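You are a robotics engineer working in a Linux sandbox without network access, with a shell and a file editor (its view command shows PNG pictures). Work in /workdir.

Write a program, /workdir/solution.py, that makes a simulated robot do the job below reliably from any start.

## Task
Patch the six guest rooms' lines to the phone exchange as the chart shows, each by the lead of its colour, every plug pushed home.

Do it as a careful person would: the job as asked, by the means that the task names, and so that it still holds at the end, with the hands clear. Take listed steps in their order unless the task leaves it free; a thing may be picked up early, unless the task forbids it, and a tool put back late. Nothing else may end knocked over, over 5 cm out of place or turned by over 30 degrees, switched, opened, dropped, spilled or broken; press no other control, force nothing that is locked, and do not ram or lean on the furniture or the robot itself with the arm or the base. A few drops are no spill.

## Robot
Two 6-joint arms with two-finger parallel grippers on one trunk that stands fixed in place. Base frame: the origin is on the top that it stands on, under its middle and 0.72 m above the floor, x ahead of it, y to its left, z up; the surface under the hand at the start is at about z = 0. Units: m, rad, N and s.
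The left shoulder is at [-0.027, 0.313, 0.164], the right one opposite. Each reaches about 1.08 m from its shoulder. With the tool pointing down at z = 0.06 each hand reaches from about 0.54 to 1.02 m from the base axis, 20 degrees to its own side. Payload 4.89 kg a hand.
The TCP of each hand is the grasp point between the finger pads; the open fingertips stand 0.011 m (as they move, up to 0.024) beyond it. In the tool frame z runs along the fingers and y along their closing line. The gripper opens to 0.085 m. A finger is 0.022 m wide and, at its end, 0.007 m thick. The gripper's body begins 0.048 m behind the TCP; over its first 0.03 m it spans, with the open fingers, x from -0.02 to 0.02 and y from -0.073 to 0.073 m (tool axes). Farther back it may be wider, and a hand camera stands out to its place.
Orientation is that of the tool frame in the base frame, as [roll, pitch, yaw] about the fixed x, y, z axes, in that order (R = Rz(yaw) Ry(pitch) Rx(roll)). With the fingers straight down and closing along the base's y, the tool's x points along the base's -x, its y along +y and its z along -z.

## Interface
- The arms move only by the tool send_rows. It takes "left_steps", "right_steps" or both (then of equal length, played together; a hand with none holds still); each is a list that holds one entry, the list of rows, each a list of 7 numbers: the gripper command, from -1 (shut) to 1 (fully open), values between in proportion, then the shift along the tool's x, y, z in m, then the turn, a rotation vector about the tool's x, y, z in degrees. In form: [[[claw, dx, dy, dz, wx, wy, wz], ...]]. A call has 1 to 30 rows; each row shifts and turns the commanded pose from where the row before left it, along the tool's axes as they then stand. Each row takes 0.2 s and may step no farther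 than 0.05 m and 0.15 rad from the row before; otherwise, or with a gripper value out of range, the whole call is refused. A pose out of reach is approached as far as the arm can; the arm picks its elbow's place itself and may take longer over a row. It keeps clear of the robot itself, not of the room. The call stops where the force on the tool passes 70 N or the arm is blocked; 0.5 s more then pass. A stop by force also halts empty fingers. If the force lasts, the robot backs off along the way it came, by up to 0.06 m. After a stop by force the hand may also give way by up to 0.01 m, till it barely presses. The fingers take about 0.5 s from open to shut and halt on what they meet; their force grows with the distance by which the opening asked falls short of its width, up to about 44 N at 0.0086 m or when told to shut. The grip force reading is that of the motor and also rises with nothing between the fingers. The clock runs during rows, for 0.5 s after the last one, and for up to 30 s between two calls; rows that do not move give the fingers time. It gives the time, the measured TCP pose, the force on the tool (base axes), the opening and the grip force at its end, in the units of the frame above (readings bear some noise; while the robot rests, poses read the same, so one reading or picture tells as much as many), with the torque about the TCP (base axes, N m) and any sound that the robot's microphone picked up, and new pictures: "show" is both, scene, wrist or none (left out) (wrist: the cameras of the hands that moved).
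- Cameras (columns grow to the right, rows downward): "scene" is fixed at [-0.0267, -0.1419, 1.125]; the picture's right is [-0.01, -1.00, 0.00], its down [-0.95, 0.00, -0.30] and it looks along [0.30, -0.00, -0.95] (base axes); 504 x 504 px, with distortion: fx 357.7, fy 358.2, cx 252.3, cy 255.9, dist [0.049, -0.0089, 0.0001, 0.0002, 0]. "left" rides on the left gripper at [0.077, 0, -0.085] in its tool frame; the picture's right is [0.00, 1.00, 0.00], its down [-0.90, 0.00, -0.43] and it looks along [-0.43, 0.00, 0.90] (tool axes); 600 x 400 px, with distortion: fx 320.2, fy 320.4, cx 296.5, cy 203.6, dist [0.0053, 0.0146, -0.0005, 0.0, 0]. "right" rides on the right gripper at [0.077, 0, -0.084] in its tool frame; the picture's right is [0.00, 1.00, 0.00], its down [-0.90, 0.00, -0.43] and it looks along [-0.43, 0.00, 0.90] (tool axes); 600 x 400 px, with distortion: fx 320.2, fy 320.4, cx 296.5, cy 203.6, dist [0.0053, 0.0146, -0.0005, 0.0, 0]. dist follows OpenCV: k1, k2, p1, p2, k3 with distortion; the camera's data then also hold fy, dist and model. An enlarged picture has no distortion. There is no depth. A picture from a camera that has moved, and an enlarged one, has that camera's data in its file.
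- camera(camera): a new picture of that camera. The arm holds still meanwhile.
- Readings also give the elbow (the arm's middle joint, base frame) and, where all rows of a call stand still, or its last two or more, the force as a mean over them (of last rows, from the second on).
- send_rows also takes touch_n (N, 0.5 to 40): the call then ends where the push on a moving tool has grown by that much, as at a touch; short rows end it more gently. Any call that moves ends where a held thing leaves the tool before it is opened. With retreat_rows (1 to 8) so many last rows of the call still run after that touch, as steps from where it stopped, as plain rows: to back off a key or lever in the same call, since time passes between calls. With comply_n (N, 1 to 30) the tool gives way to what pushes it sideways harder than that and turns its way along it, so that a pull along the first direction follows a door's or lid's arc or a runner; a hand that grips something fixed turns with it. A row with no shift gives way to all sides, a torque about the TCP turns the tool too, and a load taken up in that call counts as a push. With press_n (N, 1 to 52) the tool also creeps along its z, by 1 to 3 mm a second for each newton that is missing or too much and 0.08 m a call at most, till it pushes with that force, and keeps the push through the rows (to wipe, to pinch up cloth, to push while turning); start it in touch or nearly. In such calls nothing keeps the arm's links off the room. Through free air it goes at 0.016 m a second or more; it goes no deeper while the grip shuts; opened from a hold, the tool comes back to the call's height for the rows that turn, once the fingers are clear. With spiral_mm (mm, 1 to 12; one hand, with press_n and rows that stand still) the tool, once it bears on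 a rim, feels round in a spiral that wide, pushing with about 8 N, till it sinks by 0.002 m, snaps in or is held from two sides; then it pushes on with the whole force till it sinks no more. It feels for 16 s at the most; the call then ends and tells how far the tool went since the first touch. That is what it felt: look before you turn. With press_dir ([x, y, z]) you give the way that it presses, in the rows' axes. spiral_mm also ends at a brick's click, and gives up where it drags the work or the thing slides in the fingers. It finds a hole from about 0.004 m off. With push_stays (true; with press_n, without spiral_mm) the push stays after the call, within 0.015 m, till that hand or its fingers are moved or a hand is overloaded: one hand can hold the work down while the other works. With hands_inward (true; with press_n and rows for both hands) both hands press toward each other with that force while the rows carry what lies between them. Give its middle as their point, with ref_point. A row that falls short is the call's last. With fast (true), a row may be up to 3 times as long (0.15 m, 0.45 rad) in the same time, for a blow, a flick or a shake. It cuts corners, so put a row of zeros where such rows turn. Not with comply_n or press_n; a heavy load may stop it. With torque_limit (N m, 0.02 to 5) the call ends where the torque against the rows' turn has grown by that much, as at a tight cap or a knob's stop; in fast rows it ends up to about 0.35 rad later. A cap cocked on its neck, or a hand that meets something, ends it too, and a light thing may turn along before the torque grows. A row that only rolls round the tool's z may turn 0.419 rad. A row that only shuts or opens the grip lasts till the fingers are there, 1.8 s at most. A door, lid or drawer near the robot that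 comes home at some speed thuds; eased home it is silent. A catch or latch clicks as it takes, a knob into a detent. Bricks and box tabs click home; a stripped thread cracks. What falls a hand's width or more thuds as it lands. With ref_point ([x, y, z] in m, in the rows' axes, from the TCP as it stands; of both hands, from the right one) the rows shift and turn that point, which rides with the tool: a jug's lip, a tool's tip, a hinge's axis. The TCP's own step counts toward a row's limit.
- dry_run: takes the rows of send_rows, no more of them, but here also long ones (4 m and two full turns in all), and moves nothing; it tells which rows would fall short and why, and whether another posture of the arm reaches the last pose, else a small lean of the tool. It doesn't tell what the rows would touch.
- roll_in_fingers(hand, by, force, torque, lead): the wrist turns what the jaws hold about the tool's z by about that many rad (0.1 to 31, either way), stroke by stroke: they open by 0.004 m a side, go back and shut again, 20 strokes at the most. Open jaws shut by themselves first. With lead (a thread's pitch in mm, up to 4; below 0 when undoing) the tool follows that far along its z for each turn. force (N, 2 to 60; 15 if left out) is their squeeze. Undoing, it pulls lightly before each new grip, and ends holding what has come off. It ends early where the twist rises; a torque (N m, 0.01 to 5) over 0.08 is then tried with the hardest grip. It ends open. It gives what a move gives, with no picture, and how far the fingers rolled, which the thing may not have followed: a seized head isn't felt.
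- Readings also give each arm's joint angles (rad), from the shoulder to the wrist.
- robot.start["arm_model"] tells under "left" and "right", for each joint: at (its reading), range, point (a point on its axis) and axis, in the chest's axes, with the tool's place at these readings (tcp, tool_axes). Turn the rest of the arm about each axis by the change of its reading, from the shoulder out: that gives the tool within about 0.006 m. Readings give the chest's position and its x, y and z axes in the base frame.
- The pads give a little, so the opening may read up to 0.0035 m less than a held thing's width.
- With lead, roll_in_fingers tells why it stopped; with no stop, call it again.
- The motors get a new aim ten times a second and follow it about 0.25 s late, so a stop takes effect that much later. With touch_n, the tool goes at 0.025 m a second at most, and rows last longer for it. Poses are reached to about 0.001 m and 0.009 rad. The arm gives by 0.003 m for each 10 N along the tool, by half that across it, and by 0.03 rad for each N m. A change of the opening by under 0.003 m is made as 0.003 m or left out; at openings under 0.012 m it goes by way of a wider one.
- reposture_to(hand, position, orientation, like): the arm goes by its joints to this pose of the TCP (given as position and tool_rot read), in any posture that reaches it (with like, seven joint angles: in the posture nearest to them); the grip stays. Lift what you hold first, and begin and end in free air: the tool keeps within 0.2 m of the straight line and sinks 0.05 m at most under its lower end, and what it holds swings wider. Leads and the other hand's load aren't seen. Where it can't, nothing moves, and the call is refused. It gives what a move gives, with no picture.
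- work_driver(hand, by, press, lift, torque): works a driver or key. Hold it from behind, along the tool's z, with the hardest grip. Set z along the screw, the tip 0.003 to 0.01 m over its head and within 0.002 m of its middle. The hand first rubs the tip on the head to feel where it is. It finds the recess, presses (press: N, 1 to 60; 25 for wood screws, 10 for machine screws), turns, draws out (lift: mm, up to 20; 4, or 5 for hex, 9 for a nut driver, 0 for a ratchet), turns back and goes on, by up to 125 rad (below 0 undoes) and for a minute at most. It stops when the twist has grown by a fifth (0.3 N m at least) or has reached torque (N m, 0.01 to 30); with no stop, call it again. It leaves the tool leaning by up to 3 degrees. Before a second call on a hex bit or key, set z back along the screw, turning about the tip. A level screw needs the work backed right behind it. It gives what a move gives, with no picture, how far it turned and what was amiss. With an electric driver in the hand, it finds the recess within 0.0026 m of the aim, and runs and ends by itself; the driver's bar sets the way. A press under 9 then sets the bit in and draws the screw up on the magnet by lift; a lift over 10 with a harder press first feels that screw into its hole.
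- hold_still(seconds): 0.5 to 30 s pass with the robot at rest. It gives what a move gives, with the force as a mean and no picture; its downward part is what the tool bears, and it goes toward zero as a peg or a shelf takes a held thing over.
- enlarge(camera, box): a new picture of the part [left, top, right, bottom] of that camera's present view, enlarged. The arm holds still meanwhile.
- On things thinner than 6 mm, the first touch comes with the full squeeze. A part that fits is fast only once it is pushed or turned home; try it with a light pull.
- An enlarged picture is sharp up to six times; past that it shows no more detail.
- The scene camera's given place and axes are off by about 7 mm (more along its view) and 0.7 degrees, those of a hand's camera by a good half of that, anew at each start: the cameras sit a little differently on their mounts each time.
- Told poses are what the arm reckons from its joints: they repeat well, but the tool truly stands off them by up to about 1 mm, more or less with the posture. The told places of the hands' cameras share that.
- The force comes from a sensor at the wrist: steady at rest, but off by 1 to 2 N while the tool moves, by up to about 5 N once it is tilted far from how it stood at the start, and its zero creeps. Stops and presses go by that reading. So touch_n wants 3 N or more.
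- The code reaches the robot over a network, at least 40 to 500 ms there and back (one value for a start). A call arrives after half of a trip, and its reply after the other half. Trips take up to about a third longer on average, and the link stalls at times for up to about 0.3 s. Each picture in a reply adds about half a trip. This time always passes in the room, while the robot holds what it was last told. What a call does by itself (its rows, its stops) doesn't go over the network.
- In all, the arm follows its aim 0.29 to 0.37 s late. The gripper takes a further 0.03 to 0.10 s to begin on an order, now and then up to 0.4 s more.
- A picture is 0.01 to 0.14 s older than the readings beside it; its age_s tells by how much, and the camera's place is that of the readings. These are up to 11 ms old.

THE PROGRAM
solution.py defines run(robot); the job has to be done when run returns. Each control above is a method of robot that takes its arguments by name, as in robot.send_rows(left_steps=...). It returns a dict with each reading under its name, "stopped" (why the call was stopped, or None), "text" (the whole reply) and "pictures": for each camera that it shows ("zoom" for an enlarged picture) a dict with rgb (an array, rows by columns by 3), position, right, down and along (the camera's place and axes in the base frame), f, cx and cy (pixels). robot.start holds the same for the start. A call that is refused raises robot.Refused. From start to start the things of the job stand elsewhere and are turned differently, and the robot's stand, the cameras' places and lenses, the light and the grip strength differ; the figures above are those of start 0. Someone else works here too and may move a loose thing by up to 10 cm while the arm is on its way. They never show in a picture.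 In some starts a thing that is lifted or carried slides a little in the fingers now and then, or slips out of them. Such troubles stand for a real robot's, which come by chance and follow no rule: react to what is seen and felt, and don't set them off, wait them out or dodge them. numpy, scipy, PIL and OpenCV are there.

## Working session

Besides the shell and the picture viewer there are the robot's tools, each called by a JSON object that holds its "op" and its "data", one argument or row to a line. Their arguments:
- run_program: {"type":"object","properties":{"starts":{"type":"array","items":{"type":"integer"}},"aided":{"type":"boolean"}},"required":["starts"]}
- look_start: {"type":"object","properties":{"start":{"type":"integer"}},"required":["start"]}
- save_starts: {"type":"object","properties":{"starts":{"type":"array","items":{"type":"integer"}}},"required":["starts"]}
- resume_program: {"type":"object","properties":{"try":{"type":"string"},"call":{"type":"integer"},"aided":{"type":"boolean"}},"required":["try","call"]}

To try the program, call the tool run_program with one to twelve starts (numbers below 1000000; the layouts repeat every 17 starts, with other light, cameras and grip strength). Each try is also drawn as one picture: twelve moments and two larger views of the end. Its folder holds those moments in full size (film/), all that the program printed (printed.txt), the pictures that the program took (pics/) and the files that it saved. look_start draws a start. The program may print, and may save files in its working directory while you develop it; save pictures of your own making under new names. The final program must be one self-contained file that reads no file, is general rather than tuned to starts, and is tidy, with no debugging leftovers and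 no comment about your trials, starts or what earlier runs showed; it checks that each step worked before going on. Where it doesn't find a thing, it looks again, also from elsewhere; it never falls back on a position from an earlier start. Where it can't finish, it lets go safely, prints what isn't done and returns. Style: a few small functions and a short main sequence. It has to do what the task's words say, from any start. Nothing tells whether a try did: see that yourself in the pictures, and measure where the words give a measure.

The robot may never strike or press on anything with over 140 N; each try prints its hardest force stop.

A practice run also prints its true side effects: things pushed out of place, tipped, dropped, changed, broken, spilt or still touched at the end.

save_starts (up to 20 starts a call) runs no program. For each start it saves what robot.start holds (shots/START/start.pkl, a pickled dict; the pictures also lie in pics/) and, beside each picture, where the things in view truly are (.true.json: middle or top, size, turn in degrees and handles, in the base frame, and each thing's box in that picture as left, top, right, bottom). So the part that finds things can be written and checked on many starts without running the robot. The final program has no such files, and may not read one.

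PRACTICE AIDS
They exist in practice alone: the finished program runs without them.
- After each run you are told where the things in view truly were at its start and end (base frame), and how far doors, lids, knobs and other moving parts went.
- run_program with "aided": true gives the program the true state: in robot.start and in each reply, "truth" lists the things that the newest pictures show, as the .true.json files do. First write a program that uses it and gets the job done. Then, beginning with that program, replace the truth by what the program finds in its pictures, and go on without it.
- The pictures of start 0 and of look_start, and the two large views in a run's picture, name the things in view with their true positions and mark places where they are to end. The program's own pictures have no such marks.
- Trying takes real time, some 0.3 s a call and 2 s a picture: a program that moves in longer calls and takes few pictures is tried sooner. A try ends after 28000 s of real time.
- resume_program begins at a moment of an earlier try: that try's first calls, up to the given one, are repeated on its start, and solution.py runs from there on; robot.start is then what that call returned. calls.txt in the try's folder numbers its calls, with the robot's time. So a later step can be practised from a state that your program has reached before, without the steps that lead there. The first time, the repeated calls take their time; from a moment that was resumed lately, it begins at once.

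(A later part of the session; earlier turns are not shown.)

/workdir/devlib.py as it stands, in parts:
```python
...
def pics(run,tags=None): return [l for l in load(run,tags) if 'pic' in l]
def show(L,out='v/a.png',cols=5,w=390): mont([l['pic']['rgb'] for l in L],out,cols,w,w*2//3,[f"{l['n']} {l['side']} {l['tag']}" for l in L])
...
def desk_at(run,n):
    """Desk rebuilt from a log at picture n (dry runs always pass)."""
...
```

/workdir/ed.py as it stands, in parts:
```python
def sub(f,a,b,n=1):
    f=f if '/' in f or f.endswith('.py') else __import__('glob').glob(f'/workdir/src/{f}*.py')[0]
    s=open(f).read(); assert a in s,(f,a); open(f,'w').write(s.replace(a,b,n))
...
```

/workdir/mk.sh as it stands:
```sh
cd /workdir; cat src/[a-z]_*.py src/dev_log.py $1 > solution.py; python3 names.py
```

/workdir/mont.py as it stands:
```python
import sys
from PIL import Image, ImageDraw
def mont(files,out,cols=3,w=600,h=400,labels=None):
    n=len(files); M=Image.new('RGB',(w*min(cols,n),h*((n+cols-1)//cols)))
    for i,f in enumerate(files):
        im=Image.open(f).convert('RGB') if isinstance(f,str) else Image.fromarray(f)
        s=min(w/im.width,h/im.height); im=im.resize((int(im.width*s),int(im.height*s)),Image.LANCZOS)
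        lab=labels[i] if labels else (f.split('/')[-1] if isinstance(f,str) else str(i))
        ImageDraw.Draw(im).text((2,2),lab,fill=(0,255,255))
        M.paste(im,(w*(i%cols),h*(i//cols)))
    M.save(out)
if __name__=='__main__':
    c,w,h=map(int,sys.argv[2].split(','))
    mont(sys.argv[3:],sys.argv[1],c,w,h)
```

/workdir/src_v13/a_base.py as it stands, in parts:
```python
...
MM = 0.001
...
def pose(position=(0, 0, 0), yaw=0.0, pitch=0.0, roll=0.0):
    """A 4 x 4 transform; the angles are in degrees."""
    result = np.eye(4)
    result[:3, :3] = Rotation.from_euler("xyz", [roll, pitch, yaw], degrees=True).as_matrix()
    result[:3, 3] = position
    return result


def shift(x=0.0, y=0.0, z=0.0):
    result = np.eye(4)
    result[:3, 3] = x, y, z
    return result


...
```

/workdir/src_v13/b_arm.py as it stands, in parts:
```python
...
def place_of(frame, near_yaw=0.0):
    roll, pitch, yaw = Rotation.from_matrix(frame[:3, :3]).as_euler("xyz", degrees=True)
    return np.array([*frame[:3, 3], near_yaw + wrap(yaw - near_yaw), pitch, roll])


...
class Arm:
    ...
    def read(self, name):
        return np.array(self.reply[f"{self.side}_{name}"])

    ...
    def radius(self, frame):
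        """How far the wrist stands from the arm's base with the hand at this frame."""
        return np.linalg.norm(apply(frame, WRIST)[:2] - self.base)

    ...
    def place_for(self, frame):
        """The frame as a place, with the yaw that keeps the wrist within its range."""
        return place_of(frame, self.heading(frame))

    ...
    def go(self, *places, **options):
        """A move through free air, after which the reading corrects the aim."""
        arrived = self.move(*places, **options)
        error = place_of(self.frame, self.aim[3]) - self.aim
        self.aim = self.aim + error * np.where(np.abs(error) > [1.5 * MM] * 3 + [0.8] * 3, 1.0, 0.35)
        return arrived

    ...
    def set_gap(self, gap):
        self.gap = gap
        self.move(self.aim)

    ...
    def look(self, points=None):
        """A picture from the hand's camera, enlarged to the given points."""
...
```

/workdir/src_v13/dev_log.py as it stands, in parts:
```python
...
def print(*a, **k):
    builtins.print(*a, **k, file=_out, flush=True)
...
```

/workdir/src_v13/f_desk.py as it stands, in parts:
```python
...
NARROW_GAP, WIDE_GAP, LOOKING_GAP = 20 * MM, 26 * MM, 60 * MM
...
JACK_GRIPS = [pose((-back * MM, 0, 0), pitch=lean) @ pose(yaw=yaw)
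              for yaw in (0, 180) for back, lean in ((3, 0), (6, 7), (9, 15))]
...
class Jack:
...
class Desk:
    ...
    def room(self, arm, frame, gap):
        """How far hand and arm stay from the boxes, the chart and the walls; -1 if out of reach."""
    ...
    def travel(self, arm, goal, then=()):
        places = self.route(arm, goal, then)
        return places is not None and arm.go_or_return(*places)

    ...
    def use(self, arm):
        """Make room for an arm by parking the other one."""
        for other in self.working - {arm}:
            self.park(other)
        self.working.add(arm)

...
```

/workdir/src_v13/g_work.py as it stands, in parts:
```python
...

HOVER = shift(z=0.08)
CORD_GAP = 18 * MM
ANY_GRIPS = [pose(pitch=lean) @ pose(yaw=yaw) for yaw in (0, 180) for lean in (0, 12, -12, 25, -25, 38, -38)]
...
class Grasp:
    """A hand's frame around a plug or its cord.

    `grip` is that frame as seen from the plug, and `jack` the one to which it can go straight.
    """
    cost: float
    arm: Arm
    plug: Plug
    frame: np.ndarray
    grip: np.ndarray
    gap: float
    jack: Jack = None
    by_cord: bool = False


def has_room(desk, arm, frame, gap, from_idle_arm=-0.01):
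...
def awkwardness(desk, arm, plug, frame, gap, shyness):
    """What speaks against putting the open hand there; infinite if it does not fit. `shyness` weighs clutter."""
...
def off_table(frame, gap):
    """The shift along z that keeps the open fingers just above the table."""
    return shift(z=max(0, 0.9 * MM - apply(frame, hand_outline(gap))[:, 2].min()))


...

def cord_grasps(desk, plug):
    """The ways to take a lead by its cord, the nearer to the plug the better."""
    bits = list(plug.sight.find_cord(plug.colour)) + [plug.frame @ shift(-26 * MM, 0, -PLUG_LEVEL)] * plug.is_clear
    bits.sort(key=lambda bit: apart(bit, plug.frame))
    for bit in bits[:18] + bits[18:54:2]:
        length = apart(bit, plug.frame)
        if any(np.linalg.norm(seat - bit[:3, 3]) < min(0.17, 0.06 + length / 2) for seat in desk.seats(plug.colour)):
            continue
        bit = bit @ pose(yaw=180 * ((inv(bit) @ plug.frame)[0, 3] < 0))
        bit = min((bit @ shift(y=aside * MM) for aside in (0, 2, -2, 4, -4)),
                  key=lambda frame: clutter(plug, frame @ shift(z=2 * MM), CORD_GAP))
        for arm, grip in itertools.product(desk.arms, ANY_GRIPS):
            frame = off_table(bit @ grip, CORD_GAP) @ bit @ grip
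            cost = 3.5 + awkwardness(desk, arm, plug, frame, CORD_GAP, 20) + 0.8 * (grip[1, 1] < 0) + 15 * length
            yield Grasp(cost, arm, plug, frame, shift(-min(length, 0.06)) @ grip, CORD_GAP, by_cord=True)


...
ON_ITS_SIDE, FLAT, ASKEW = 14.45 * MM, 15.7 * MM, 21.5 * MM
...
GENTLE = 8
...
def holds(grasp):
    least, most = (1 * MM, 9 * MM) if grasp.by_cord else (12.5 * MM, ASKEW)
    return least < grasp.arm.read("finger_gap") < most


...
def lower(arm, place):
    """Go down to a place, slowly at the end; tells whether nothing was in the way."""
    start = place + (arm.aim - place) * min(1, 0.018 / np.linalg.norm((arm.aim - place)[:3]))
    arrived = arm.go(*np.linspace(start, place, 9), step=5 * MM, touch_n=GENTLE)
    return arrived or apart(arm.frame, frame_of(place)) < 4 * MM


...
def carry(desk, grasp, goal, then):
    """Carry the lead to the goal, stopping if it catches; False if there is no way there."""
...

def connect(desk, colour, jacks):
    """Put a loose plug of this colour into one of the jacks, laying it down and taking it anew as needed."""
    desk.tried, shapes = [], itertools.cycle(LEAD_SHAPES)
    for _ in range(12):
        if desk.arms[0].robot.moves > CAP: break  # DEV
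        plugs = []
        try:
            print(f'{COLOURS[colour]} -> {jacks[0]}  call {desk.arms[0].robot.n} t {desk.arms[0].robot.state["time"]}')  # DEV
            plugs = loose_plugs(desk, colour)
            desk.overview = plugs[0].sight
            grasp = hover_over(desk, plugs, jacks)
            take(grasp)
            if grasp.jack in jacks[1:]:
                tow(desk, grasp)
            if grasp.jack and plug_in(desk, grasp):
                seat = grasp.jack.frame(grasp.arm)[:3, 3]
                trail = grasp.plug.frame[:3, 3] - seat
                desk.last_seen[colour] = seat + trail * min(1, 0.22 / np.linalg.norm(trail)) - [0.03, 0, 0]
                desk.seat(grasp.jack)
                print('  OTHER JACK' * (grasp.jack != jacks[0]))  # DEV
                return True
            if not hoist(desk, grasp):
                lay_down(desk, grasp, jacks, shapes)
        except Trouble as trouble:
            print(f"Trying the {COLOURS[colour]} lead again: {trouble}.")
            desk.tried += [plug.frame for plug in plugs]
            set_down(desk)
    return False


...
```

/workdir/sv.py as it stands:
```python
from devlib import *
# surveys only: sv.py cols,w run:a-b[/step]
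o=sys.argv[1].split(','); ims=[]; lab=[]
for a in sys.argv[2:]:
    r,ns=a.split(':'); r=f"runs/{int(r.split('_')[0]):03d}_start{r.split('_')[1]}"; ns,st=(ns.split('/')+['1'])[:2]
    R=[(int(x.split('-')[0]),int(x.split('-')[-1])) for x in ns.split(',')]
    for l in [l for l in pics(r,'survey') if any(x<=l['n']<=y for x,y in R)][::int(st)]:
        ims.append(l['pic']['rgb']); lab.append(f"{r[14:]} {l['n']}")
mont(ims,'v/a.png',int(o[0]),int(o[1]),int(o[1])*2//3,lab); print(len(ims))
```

```bash
cd /workdir && cat rs.py ed.py names.py; sed -n 340,400p src_v7/g_work.py; sed -n 385,412p runs/036_start301/calls.txt; cat src/c_boxes.py | head -20; cat shots/0/pics/000_scene.true.json | head -c 900
```

```text
"""rs.py RUN CALL 'code': build solution.py that resumes with the logged knowledge."""
from devlib import *
import os,textwrap
run,n,code=sys.argv[1],int(sys.argv[2]),sys.argv[3]
L=pics(run); desk,S,l=desk_at(run,n); st=pickle.load(open('shots/0/start.pkl','rb'))
K={s:[x for x in L if x['side']==s and x.get('tint') is not None][0] for s in('left','right')}
T=open('runs/'+run+'/out.txt').read(); m=re.findall(r'chart \S+ \[\s*(\S+)\s+(\S+)\s*\] (\S+)',T)[-1]
seen={}
for x in [x for x in L if x['tag']=='survey' and x['n']<=l['n']][:4]+[l]:
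    seen.update({p.colour:p.frame[:3,3].tolist() for p in sight_of(x).plugs if p.is_clear})
D=dict(arms={s:[K[s]['mount'].tolist(),np.array(K[s]['boxes']).tolist(),K[s]['tint'].tolist()] for s in K},chart=[float(v) for v in m],
  model={s:{'point':np.array(st['arm_model'][s]['point']).tolist()} for s in K},seen=seen,
  hands=[[(a.side=='right',[i for i,g in enumerate(JACK_GRIPS) if g is h][0]) for a,h in desk.hands[j]] for j in ALL_JACKS],
  wanted=[desk.wanted[j] for j in ALL_JACKS],seated=[j in desk.seated for j in ALL_JACKS])
open('v/x.txt','w').write(f'''
D = {D!r}
def run(robot):
    robot = Tap(robot); now = robot.hold_still(seconds=0.5); robot.start = dict(now, arm_model=D['model'])
    desk = Desk(robot); robot.desk = desk; robot.n += {n}
    for a in desk.arms:
        a.mount, a.boxes, a.table_tint = map(np.array, D['arms'][a.side]); a.aim = a.place_for(a.frame); a.gap = float(a.read('finger_gap').clip(0.018, 0.085))
        if apart(a.frame, frame_of(rest_place(a))) < 0.02: desk.working.discard(a)
    b = np.mean(desk.arms[1].boxes, 0); desk.middle = pose((*b[:2, 3], 0), yaw_of(b))
    desk.solids = [*map(box_solid, desk.arms[1].boxes), chart_solid(pose((*D['chart'][:2], 0), D['chart'][2]))]
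    desk.last_seen = {{c: np.array(p) for c, p in D['seen'].items()}}
    for j, h, w, s in zip(ALL_JACKS, D['hands'], D['wanted'], D['seated']):
        desk.hands[j] = [(desk.arms[r], JACK_GRIPS[i]) for r, i in h]; desk.wanted[j] = w
        if s: desk.seat(j)
'''+textwrap.indent(code,'    ')+'\n')
os.system('sh mk.sh v/x.txt'); print(D['seated'])
def sub(f,a,b,n=1):
    f=f if '/' in f or f.endswith('.py') else __import__('glob').glob(f'/workdir/src/{f}*.py')[0]
    s=open(f).read(); assert a in s,(f,a); open(f,'w').write(s.replace(a,b,n))
def cut(f,a,b,new=''):
    f=__import__('glob').glob(f'/workdir/src/{f}*.py')[0]; s=open(f).read(); i=s.index(a); j=s.index(b,i); open(f,'w').write(s[:i]+new+s[j:])
import symtable,builtins,sys,re
src=open('solution.py').read(); top=symtable.symtable(src,'solution.py','exec')
known={s.get_name() for s in top.get_symbols() if s.is_assigned() or s.is_imported() or s.is_namespace()}
def walk(t):
    for s in t.get_symbols():
        if s.is_global() and s.is_referenced() and s.get_name() not in known and not hasattr(builtins,s.get_name()): print('UNDEFINED',t.get_name(),s.get_name())
    for c in t.get_children(): walk(c)
walk(top)
for n in known|set(re.findall(r'def (\w+)',src)):
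    if len(re.findall(r'\b'+n+r'\b',src))<2 and n!='run' and n[0]!='_': print('unused',n)
    offered = []
    for cost, roll, spot in sorted(options, key=lambda option: option[0]):
        frame = spot @ pose(pitch=NOSE_DOWN * bool(grasp.roll), roll=roll) @ grasp.grip
        frame = shift(z=1 * MM) @ off_table(frame, gap) @ frame
        place, spine = arm.place_for(frame), apply(frame, np.linspace((0, 0, 0), WRIST, 5))
        if (arm.radius(frame) > 0.24 and abs(place[3] - arm.place_for(grasp.frame)[3]) < 200
                and cdist(spine[:, :2], [(0, 0), *(each.base for each in desk.arms)]).min() > 0.14
                and not any(roll == other_roll and apart(spot, other) < 0.03 for other, other_roll in offered)
                and all(has_room(desk, arm, frame @ shift(z=back), gap) for back in (0, 0.015))):
            offered.append((spot, roll))
            arm.roll = roll  # DEV
            yield cost, spot, place


def lay_down(desk, grasp, jacks):
    """Lay the plug where it can be taken anew; one that lay on its side is rolled over."""
    arm, spots = grasp.arm, free_spots(desk, grasp.plug, grasp.frame @ inv(grasp.grip), jacks)
    for cost, spot, place in itertools.islice(ways_to_lay(desk, grasp, spots), 25):
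        if carry(desk, grasp, at_level(place, CARRY_LEVEL), [place]):
            print('  lay %.1f' % cost, arm.roll, (desk.local(spot[:3, 3]) * 1e3).round(), round(yaw_of(spot)))  # DEV
            lower(arm, place)
            peek(grasp, spot)  # DEV
            let_go(arm, BOOT_GAP if grasp.by_cord else WIDE_GAP)
            desk.straighten(arm)
            desk.last_seen[grasp.plug.colour] = spot[:3, 3]
            desk.last_roll = grasp.roll or desk.last_roll
            return
    raise Trouble("no free spot is in reach")


def set_down(desk):
    """Lower whatever a hand still holds until it rests, and let go."""
    for arm in desk.arms:
        if arm.gap == 0:
            if arm.read("finger_gap") > 1 * MM and arm.aim[2] > 0.02:
                lower(arm, at_level(arm.aim, 0.012))
            let_go(arm)
            desk.straighten(arm)


# ---------------------------------------------------------------- plugging in

def aimed_grip(desk, grasp, jack):
    """Look how the plug really sits in the fingers; the grip by which to aim it, or None."""
    arm = grasp.arm
    expected = arm.frame @ inv(grasp.grip)
    arm.robot.tag = 'held'  # DEV
    score, x, z, pitch = fit_held_plug(arm.look(apply(expected, [(-0.034, 0, 0), (0.04, 0, 0)])), expected)
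    arm.robot.note(grip=grasp.grip, colour=grasp.plug.colour)  # DEV
    print(f'  held {score:.2f} x {x / MM:.1f} z {z / MM:.1f} pitch {pitch:.1f} gap', arm.read("finger_gap"), arm.robot.error(Plug(grasp.plug.colour, expected, 0, None)))  # DEV
    nose = shift(NOSE_TIP - 3 * MM)
    for slant in np.clip([0, pitch / 2, pitch], -6, 6) if score > -0.45 else []:
        grip = nose @ pose(pitch=slant) @ inv(nose) @ inv(pose((x, 0, z), pitch=pitch)) @ grasp.grip
        if grip[2, 2] > 0.955 and desk.room(arm, jack.frame(arm) @ grip, FLAT) > 0.5 * MM and arm.can_reach(*jack.approach(arm, grip)):
            return grip
    return None


def push(arm, jack, grip, depth):
    """Aim the nose so deep into the jack; how deep it got and how hard it is pushed."""
    arm.move(place_of(jack.frame(arm, depth) @ grip, arm.aim[3]), step=2 * MM)
385 445.6 s dry_run
386 466.3 s send_rows
387 479.2 s send_rows
388 484.0 s send_rows
389 485.2 s send_rows
390 489.4 s send_rows
391 489.6 s dry_run
392 491.7 s send_rows
393 491.9 s enlarge
394 493.0 s dry_run
395 495.2 s send_rows
396 495.3 s enlarge
397 496.3 s dry_run
398 497.3 s send_rows
399 502.2 s send_rows
400 503.4 s send_rows
401 507.6 s send_rows
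402 508.8 s dry_run
403 515.9 s send_rows
404 520.7 s send_rows
405 521.8 s send_rows
406 526.0 s send_rows
407 526.2 s dry_run
408 530.0 s send_rows
409 530.1 s enlarge
410 531.7 s dry_run
411 534.9 s send_rows
412 535.0 s enlarge


# ---------------------------------------------------------------- the two jack boxes

# A box's frame lies on the table under the middle of its face; x points into the jacks.
BOX_WIDTH, BOX_DEPTH, BOX_HEIGHT, BOX_SPACING = 0.222, 0.090, 0.062, 0.234
JACKS = np.array([[0, (2.5 - n) * 36 * MM, 30 * MM] for n in range(6)])
JACK_HALF_SIZE = np.array([6.7, 4.9]) * MM
GUESTS, EXCHANGE = 0, 1


def log_grey(view):
    return np.log(view.rgb.mean(2) + 8)


def detail(image, fine, coarse):
    image = image.astype(np.float32)
    return cv2.GaussianBlur(image, (0, 0), fine) - cv2.GaussianBlur(image, (0, 0), coarse)


{"time_s": 0.0, "things": [{"name": "red patch lead", "centre": [0.367, -0.47, 0.003], "corners": [[0.288, -0.492, 0.006], [0.467, -0.488, 0.007], [0.47, -0.454, 0.007], [0.288, -0.454, 0.004]], "top_z": 0.007, "box": [343, 211, 365, 266]}, {"name": "red phone plug", "centre": [0.491, -0.455, 0.007], "size": [0.015, 0.014, 0.047], "yaw": -94.0, "tilt": 90, "foot_top_z": [0.0, 0.014], "box": [344, 199, 349, 212]}, {"name": "red phone plug", "centre": [0.489, -0.489, 0.007], "size": [0.015, 0.014, 0.047], "yaw": -94.0, "tilt": 90, "foot_top_z": [0.0, 0.014], "box": [354, 199, 359, 212]}, {"name": "yellow patch lead", "centre": [0.204, 0.278, 0.003], "corners": [[0.12, 0.24, 0.002], [0.307, 0.295, 0.007], [0.296, 0.327, 0.007], [0.116, 0.259, 0.002]], "top_z": 0.007, "box": [110, 257, 135, 318]}, {"name": "yellow phone plug", "centre": [0.317, 0.334, 0.007], "size": [0.015, 0.014, 0.047], "
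```

```bash
cd /workdir && cat > e8.py <<'EOF'
from ed import *
sub('g_','''    by_cord: bool = False
''','''    by_cord: bool = False
    by_nose: bool = False
''')
sub('g_','HOVER = shift(z=0.08)\n','HOVER, AT_NOSE = shift(z=0.08), shift(28.5 * MM)\n')
sub('g_','def cord_grasps(','''def nose_grasps(desk, plug, cost):
    """The ways to take a plug by its nose, which leaves its body free for the other hand."""
    for arm, grip, gap in itertools.product(desk.arms, ANY_GRIPS, (WIDE_GAP, CORD_GAP)):
        raised = off_table(plug.frame @ grip, gap) @ AT_NOSE @ grip
        if raised[2, 3] < 3 * MM:
            frame = plug.frame @ raised
            extra = awkwardness(desk, arm, plug, frame, gap, 3) + 0.8 * (grip[1, 1] < 0) + 4 * max(0, 0.8 - plug.score)
            yield Grasp(cost + extra, arm, plug, frame, raised, gap, by_nose=True)


def cord_grasps(''')
sub('g_','''(1 * MM, 9 * MM) if grasp.by_cord else (12.5 * MM, ASKEW)''','''(1 * MM, 9 * MM) if grasp.by_cord else ((6.5 if grasp.by_nose else 12.5) * MM, ASKEW)''')
sub('g_','def connect(','''def hand_over(desk, grasp, jack, half=45):
    """Pass a plug that is held by its nose to the other hand, a quarter turn round; the new grasp or None."""
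    giver = grasp.arm
    for (taker, grip), (x, z) in itertools.product(desk.hands[jack], ((-0.02, 0.1), (0.03, 0.12))):
        meetings = [jack.frame(arm) @ shift(x, 0, z + 0.06 * (half > 50)) for arm in (giver, taker)]
        upright = giver.place_for(meetings[0] @ grasp.grip)
        giving = meetings[0] @ pose(roll=-half * giver.sign) @ grasp.grip
        taking = meetings[1] @ pose(roll=half * giver.sign) @ grip
        if (taker is giver or min(desk.room(giver, giving, WIDE_GAP), desk.room(taker, taking, WIDE_GAP)) < 0.01
                or not carry(desk, grasp, upright, [place_of(giving, upright[3])])):
            continue
        giver.go(place_of(giving, upright[3]), touch_n=GENTLE)
        desk.working.add(taker)
        taker.gap, place = 34 * MM, taker.place_for(taking)
        print('  travel', desk.travel(taker, place_of(taking @ HOVER, place[3]), [place]))
        taker.look(); giver.look()
        print('  lower', lower(taker, place), taker.read('ft_force'))
        taker.look(); giver.look()
        taker.set_gap(0)
        print('  shut', taker.read('finger_gap'), taker.read('ft_force'))
        giver.set_gap(CORD_GAP)
        print('  back', giver.go(place_of(giving @ HOVER, upright[3]), step=5 * MM, touch_n=GENTLE))
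        desk.use(taker)
        return Grasp(0, taker, grasp.plug, taking, grip, taker.gap, jack)


def connect(''')
EOF
PYTHONPATH=. python3 e8.py; grep -n "call 22\|call 23\|call 24" runs/036_start303/out.txt; python3 lg.py 36_303 -a | head -4 | cut -c1-200
```

```text
9:purple -> room 116  call 241 t 111.2
== runs/036_start303
purple>116@241 | left direct 0.95 [110 282 7] [2 0 0] 0.02 | took 0.0148 34.2 | held 0.22 x -1.0 z 0.0 pitch 1.0 gap 0.0148 | in at 0.0 0.0
purple>D@264 | left direct 0.93 [-54 258 7] [53 0 0] 0.026000000000000002 | took 0.0151 33.3 | held 0.77 x -0.6 z 0.5 pitch 0.0 gap 0.0151 | in at 0.0 0.0
yellow>112@287 | left direct 0.89 [63 419 7] [4 0 0] 0.02 | took 0.0148 34.0 | held 0.17 x -0.3 z -0.2 pitch 0.3 gap 0.0148 | in at 0.0 0.0
```

```bash
cd /workdir && python3 rs.py 036_start303 241 '
plugs = loose_plugs(desk, PURPLE); desk.overview = plugs[0].sight
_g = grasps
globals()["grasps"] = lambda desk, plugs, jacks: [g for p in plugs for g in nose_grasps(desk, p, 0) if np.isfinite(g.cost)]
jack = Jack(0, 5)
grasp = hover_over(desk, plugs, [jack]); take(grasp)
grasp = hand_over(desk, grasp, jack, 90)
grasp.arm.go(grasp.arm.aim * [1, 1, 1, 1, 1, 0])
print(plug_in(desk, grasp))
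inspect(desk)
'
```

```text
unused meddle
[False, False, False, False, False, False, False, False, False, False, False, False]
```

{"op": "resume_program", "data": {
  "try": "036_start303",
  "call": 241,
  "aided": true
}}

```text
start 303: the program crashed; ended at 130 s after 14 calls; force stops 0; side effects: phones purple lead a is still touched; picture: runs/037_start303/film.png
truly, at the start (base frame, m): red patch lead middle [0.35, -0.543, 0.003]; red phone plug middle [0.472, -0.521, 0.007], turned -83.0 degrees; red phone plug middle [0.476, -0.555, 0.007], turned -83.0 degrees; yellow patch lead middle [0.25, 0.28, 0.003]; yellow phone plug middle [0.374, 0.303, 0.007], turned -87.0 degrees; yellow phone plug middle [0.376, 0.269, 0.007], turned -87.0 degrees; green patch lead middle [0.357, -0.424, 0.003]; green phone plug middle [0.483, -0.421, 0.007], turned -96.0 degrees; green phone plug middle [0.479, -0.455, 0.007], turned -96.0 degrees; blue patch lead middle [0.354, 0.248, 0.003]; blue phone plug middle [0.475, 0.268, 0.007], turned -124.0 degrees; blue phone plug middle [0.456, 0.24, 0.007], turned -124.0 degrees; white patch lead middle [0.152, -0.654, 0.003]; white phone plug middle [0.258, -0.586, 0.007], turned -65.0 degrees; white phone plug middle [0.273, -0.617, 0.007], turned -65.0 degrees; purple patch lead middle [0.297, 0.146, 0.003]
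truly, at the end (base frame, m): red patch lead middle [0.35, -0.543, 0.003]; red phone plug middle [0.472, -0.521, 0.007], turned -83.0 degrees; red phone plug middle [0.476, -0.555, 0.007], turned -83.0 degrees; yellow patch lead middle [0.25, 0.28, 0.003]; yellow phone plug middle [0.374, 0.303, 0.007], turned -87.0 degrees; yellow phone plug middle [0.376, 0.269, 0.007], turned -87.0 degrees; green patch lead middle [0.357, -0.424, 0.003]; green phone plug middle [0.483, -0.421, 0.007], turned -96.0 degrees; green phone plug middle [0.479, -0.455, 0.007], turned -96.0 degrees; blue patch lead middle [0.354, 0.248, 0.003]; blue phone plug middle [0.475, 0.268, 0.007], turned -124.0 degrees; blue phone plug middle [0.456, 0.24, 0.007], turned -124.0 degrees; white patch lead middle [0.152, -0.654, 0.003]; white phone plug middle [0.258, -0.586, 0.007], turned -65.0 degrees; white phone plug middle [0.273, -0.617, 0.007], turned -65.0 degrees; purple patch lead middle [0.302, 0.157, 0.025]
Traceback (most recent call last):
  File "solution.py", line 1751, in run
    grasp.arm.go(grasp.arm.aim * [1, 1, 1, 1, 1, 0])
    ^^^^^^^^^
AttributeError: 'NoneType' object has no attribute 'arm'
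```

```bash
cd /workdir && cat runs/037_start303/out.txt runs/037_start303/dry.txt; cat > t35.py <<'EOF'
from devlib import *
desk,S,l=desk_at('036_start303',241)
L,R=desk.arms
for jack in Jack(0,0),Jack(0,5),Jack(1,5):
  for half in 45,90:
    for x,z in (-0.02,0.1),(0.03,0.12),(-.02,.2),(0.03,.25):
        M=jack.frame(L)@shift(x,0,z)
        a=M@pose(roll=-half)@AT_NOSE; b=M@pose(roll=half)@JACK_GRIPS[0]
        print(jack,half,x,z,round(desk.room(L,a,.026),3),round(desk.room(R,b,.026),3),round(L.radius(a),2),round(R.radius(b),2))
EOF
python3 t35.py
```

```text
  grasp left relay score 0.89 [140. 317.   7.] [2. 0. 0.] 0.018000000000000002 
  took 0.0115 34.3
room 111 45 -0.02 0.1 0.051 0.051 0.3 0.36
room 111 45 0.03 0.12 0.071 0.071 0.34 0.39
room 111 45 -0.02 0.2 0.073 0.151 0.3 0.36
room 111 45 0.03 0.25 0.084 0.201 0.34 0.39
room 111 90 -0.02 0.1 0.023 -0.067 0.26 0.3
room 111 90 0.03 0.12 0.038 -0.072 0.31 0.33
room 111 90 -0.02 0.2 0.084 0.008 0.26 0.3
room 111 90 0.03 0.25 0.084 0.058 0.31 0.33
room 116 45 -0.02 0.1 0.051 0.051 0.43 0.23
room 116 45 0.03 0.12 0.071 0.071 0.46 0.28
room 116 45 -0.02 0.2 0.114 0.151 0.43 0.23
room 116 45 0.03 0.25 0.112 0.201 0.46 0.28
room 116 90 -0.02 0.1 -0.03 0.001 0.37 0.21
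room 116 90 0.03 0.12 -0.01 0.02 0.4 0.26
room 116 90 -0.02 0.2 0.008 0.1 0.37 0.21
room 116 90 0.03 0.25 0.058 0.15 0.4 0.26
exchange F 45 -0.02 0.1 0.051 0.051 0.64 0.24
exchange F 45 0.03 0.12 0.071 0.071 0.66 0.28
exchange F 45 -0.02 0.2 0.151 0.151 0.64 0.24
exchange F 45 0.03 0.25 0.182 0.201 0.66 0.28
exchange F 90 -0.02 0.1 -0.09 0.024 0.57 0.29
exchange F 90 0.03 0.12 -0.072 0.039 0.59 0.33
exchange F 90 -0.02 0.2 0.008 0.1 0.57 0.29
exchange F 90 0.03 0.25 0.035 0.148 0.59 0.33
```

```bash
cd /workdir && sed -i 's/((-0.02, 0.1), (0.03, 0.12))/((0.03, 0.1), (0.06, 0.13))/; s/0.06 \* (half > 50)/0.13 * (half > 50)/' src/g_work.py && sh mk.sh v/x.txt
```

```text
unused meddle
```

{"op": "resume_program", "data": {
  "try": "036_start303",
  "call": 241,
  "aided": true
}}

```text
start 303: the program ran to its end; ended at 239 s after 53 calls; force stops 0; side effects: none; picture: runs/038_start303/film.png
truly, at the start (base frame, m): red patch lead middle [0.35, -0.543, 0.003]; red phone plug middle [0.472, -0.521, 0.007], turned -83.0 degrees; red phone plug middle [0.476, -0.555, 0.007], turned -83.0 degrees; yellow patch lead middle [0.25, 0.28, 0.003]; yellow phone plug middle [0.374, 0.303, 0.007], turned -87.0 degrees; yellow phone plug middle [0.376, 0.269, 0.007], turned -87.0 degrees; green patch lead middle [0.357, -0.424, 0.003]; green phone plug middle [0.483, -0.421, 0.007], turned -96.0 degrees; green phone plug middle [0.479, -0.455, 0.007], turned -96.0 degrees; blue patch lead middle [0.354, 0.248, 0.003]; blue phone plug middle [0.475, 0.268, 0.007], turned -124.0 degrees; blue phone plug middle [0.456, 0.24, 0.007], turned -124.0 degrees; white patch lead middle [0.152, -0.654, 0.003]; white phone plug middle [0.258, -0.586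, 0.007], turned -65.0 degrees; white phone plug middle [0.273, -0.617, 0.007], turned -65.0 degrees; purple patch lead middle [0.297, 0.146, 0.003]
truly, at the end (base frame, m): red patch lead middle [0.35, -0.543, 0.003]; red phone plug middle [0.472, -0.521, 0.007], turned -83.0 degrees; red phone plug middle [0.476, -0.555, 0.007], turned -83.0 degrees; yellow patch lead middle [0.25, 0.28, 0.003]; yellow phone plug middle [0.374, 0.303, 0.007], turned -87.0 degrees; yellow phone plug middle [0.376, 0.269, 0.007], turned -87.0 degrees; green patch lead middle [0.357, -0.424, 0.003]; green phone plug middle [0.483, -0.421, 0.007], turned -96.0 degrees; green phone plug middle [0.479, -0.455, 0.007], turned -96.0 degrees; blue patch lead middle [0.354, 0.248, 0.003]; blue phone plug middle [0.475, 0.268, 0.007], turned -124.0 degrees; blue phone plug middle [0.456, 0.24, 0.007], turned -124.0 degrees; white patch lead middle [0.152, -0.654, 0.003]; white phone plug middle [0.258, -0.586, 0.007], turned -65.0 degrees; white phone plug middle [0.273, -0.617, 0.007], turned -65.0 degrees; purple patch lead middle [0.164, -0.125, 0.011]
```

```bash
cd /workdir && cat runs/038_start303/out.txt runs/038_start303/dry.txt; python3 -c "
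from devlib import *
L=pics('038_start303'); show(L,cols=3,w=600)
for l in L: print(l['n'],[(t['centre'],t['yaw'],t.get('tilt')) for t in l['truth'] or [] if 'purple phone' in t['name']])"
```

```text
  grasp left relay score 0.89 [141. 283.   7.] [2. 0. 0.] 0.018000000000000002 
  took 0.0115 33.5
  travel True
  lower True [-1.5 -1.9 -0.3]
  shut 0.0151 [-1.9 -2.2  1.7]
  back True

  held 0.10 x 0.3 z -0.5 pitch 0.9 gap 0.0148 
    push -3.0 -> -2.8 [-0.3 -0.5  0.6] 
    push 6.0 -> 4.3 [-4.7 -0.3  2.1] 
    push 20.0 -> 13.0 [-22.5  -0.5   5.9] heard: snap
    push 13.0 -> 12.9 [-1.9 -0.4  0. ] heard: snap
  in at 0.0 0.0
True
inspect room 111 red -0.3 -11.4 -11.4
inspect room 112 yellow -0.3 -11.4 -11.4
inspect room 113 green -0.3 -11.4 -11.4
inspect room 114 blue -0.3 -11.4 -11.4
inspect room 115 white -0.28 12.0 -11.4
inspect room 116 purple 0.88 0.0 0.6
inspect exchange A yellow -0.3 -11.4 -11.4
inspect exchange B red -0.3 -11.4 -11.4
inspect exchange C blue -0.3 -11.4 -11.4
inspect exchange D purple -0.3 -11.4 -11.4
inspect exchange E green -0.3 -11.4 -11.4
inspect exchange F white -0.28 12.0 -11.1
2 []
3 []
247 []
250 []
262 []
263 []
265 []
266 []
275 []
289 []
294 []
```

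View /workdir/v/a.png

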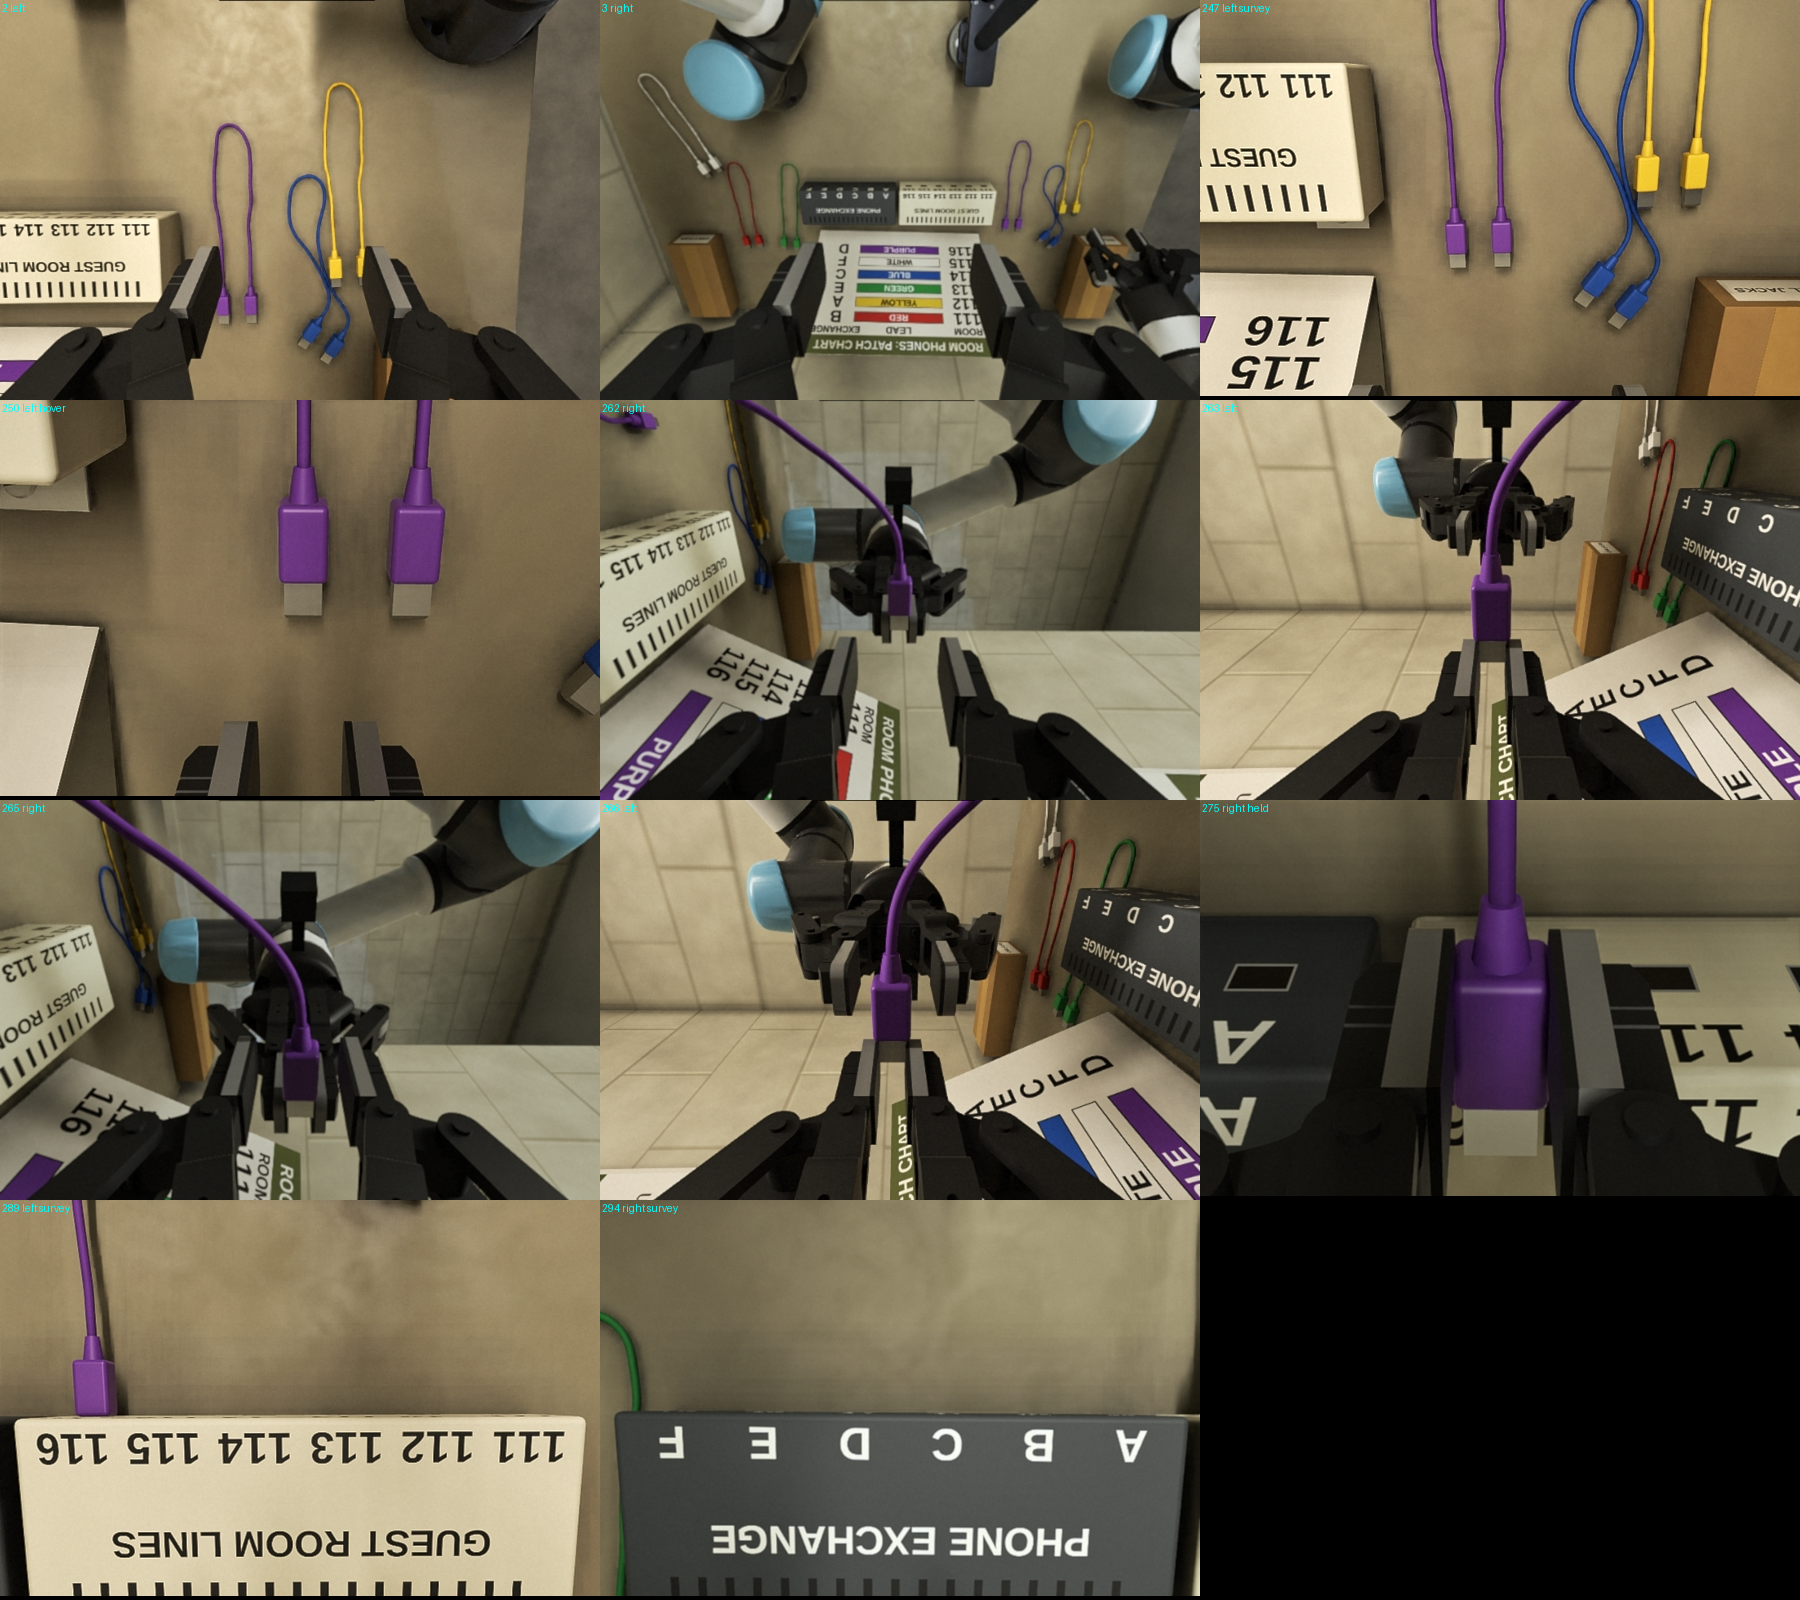

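```bash
cd /workdir && python3 sv.py 5,390 36_302:720-1290/2
```

```text
24
```

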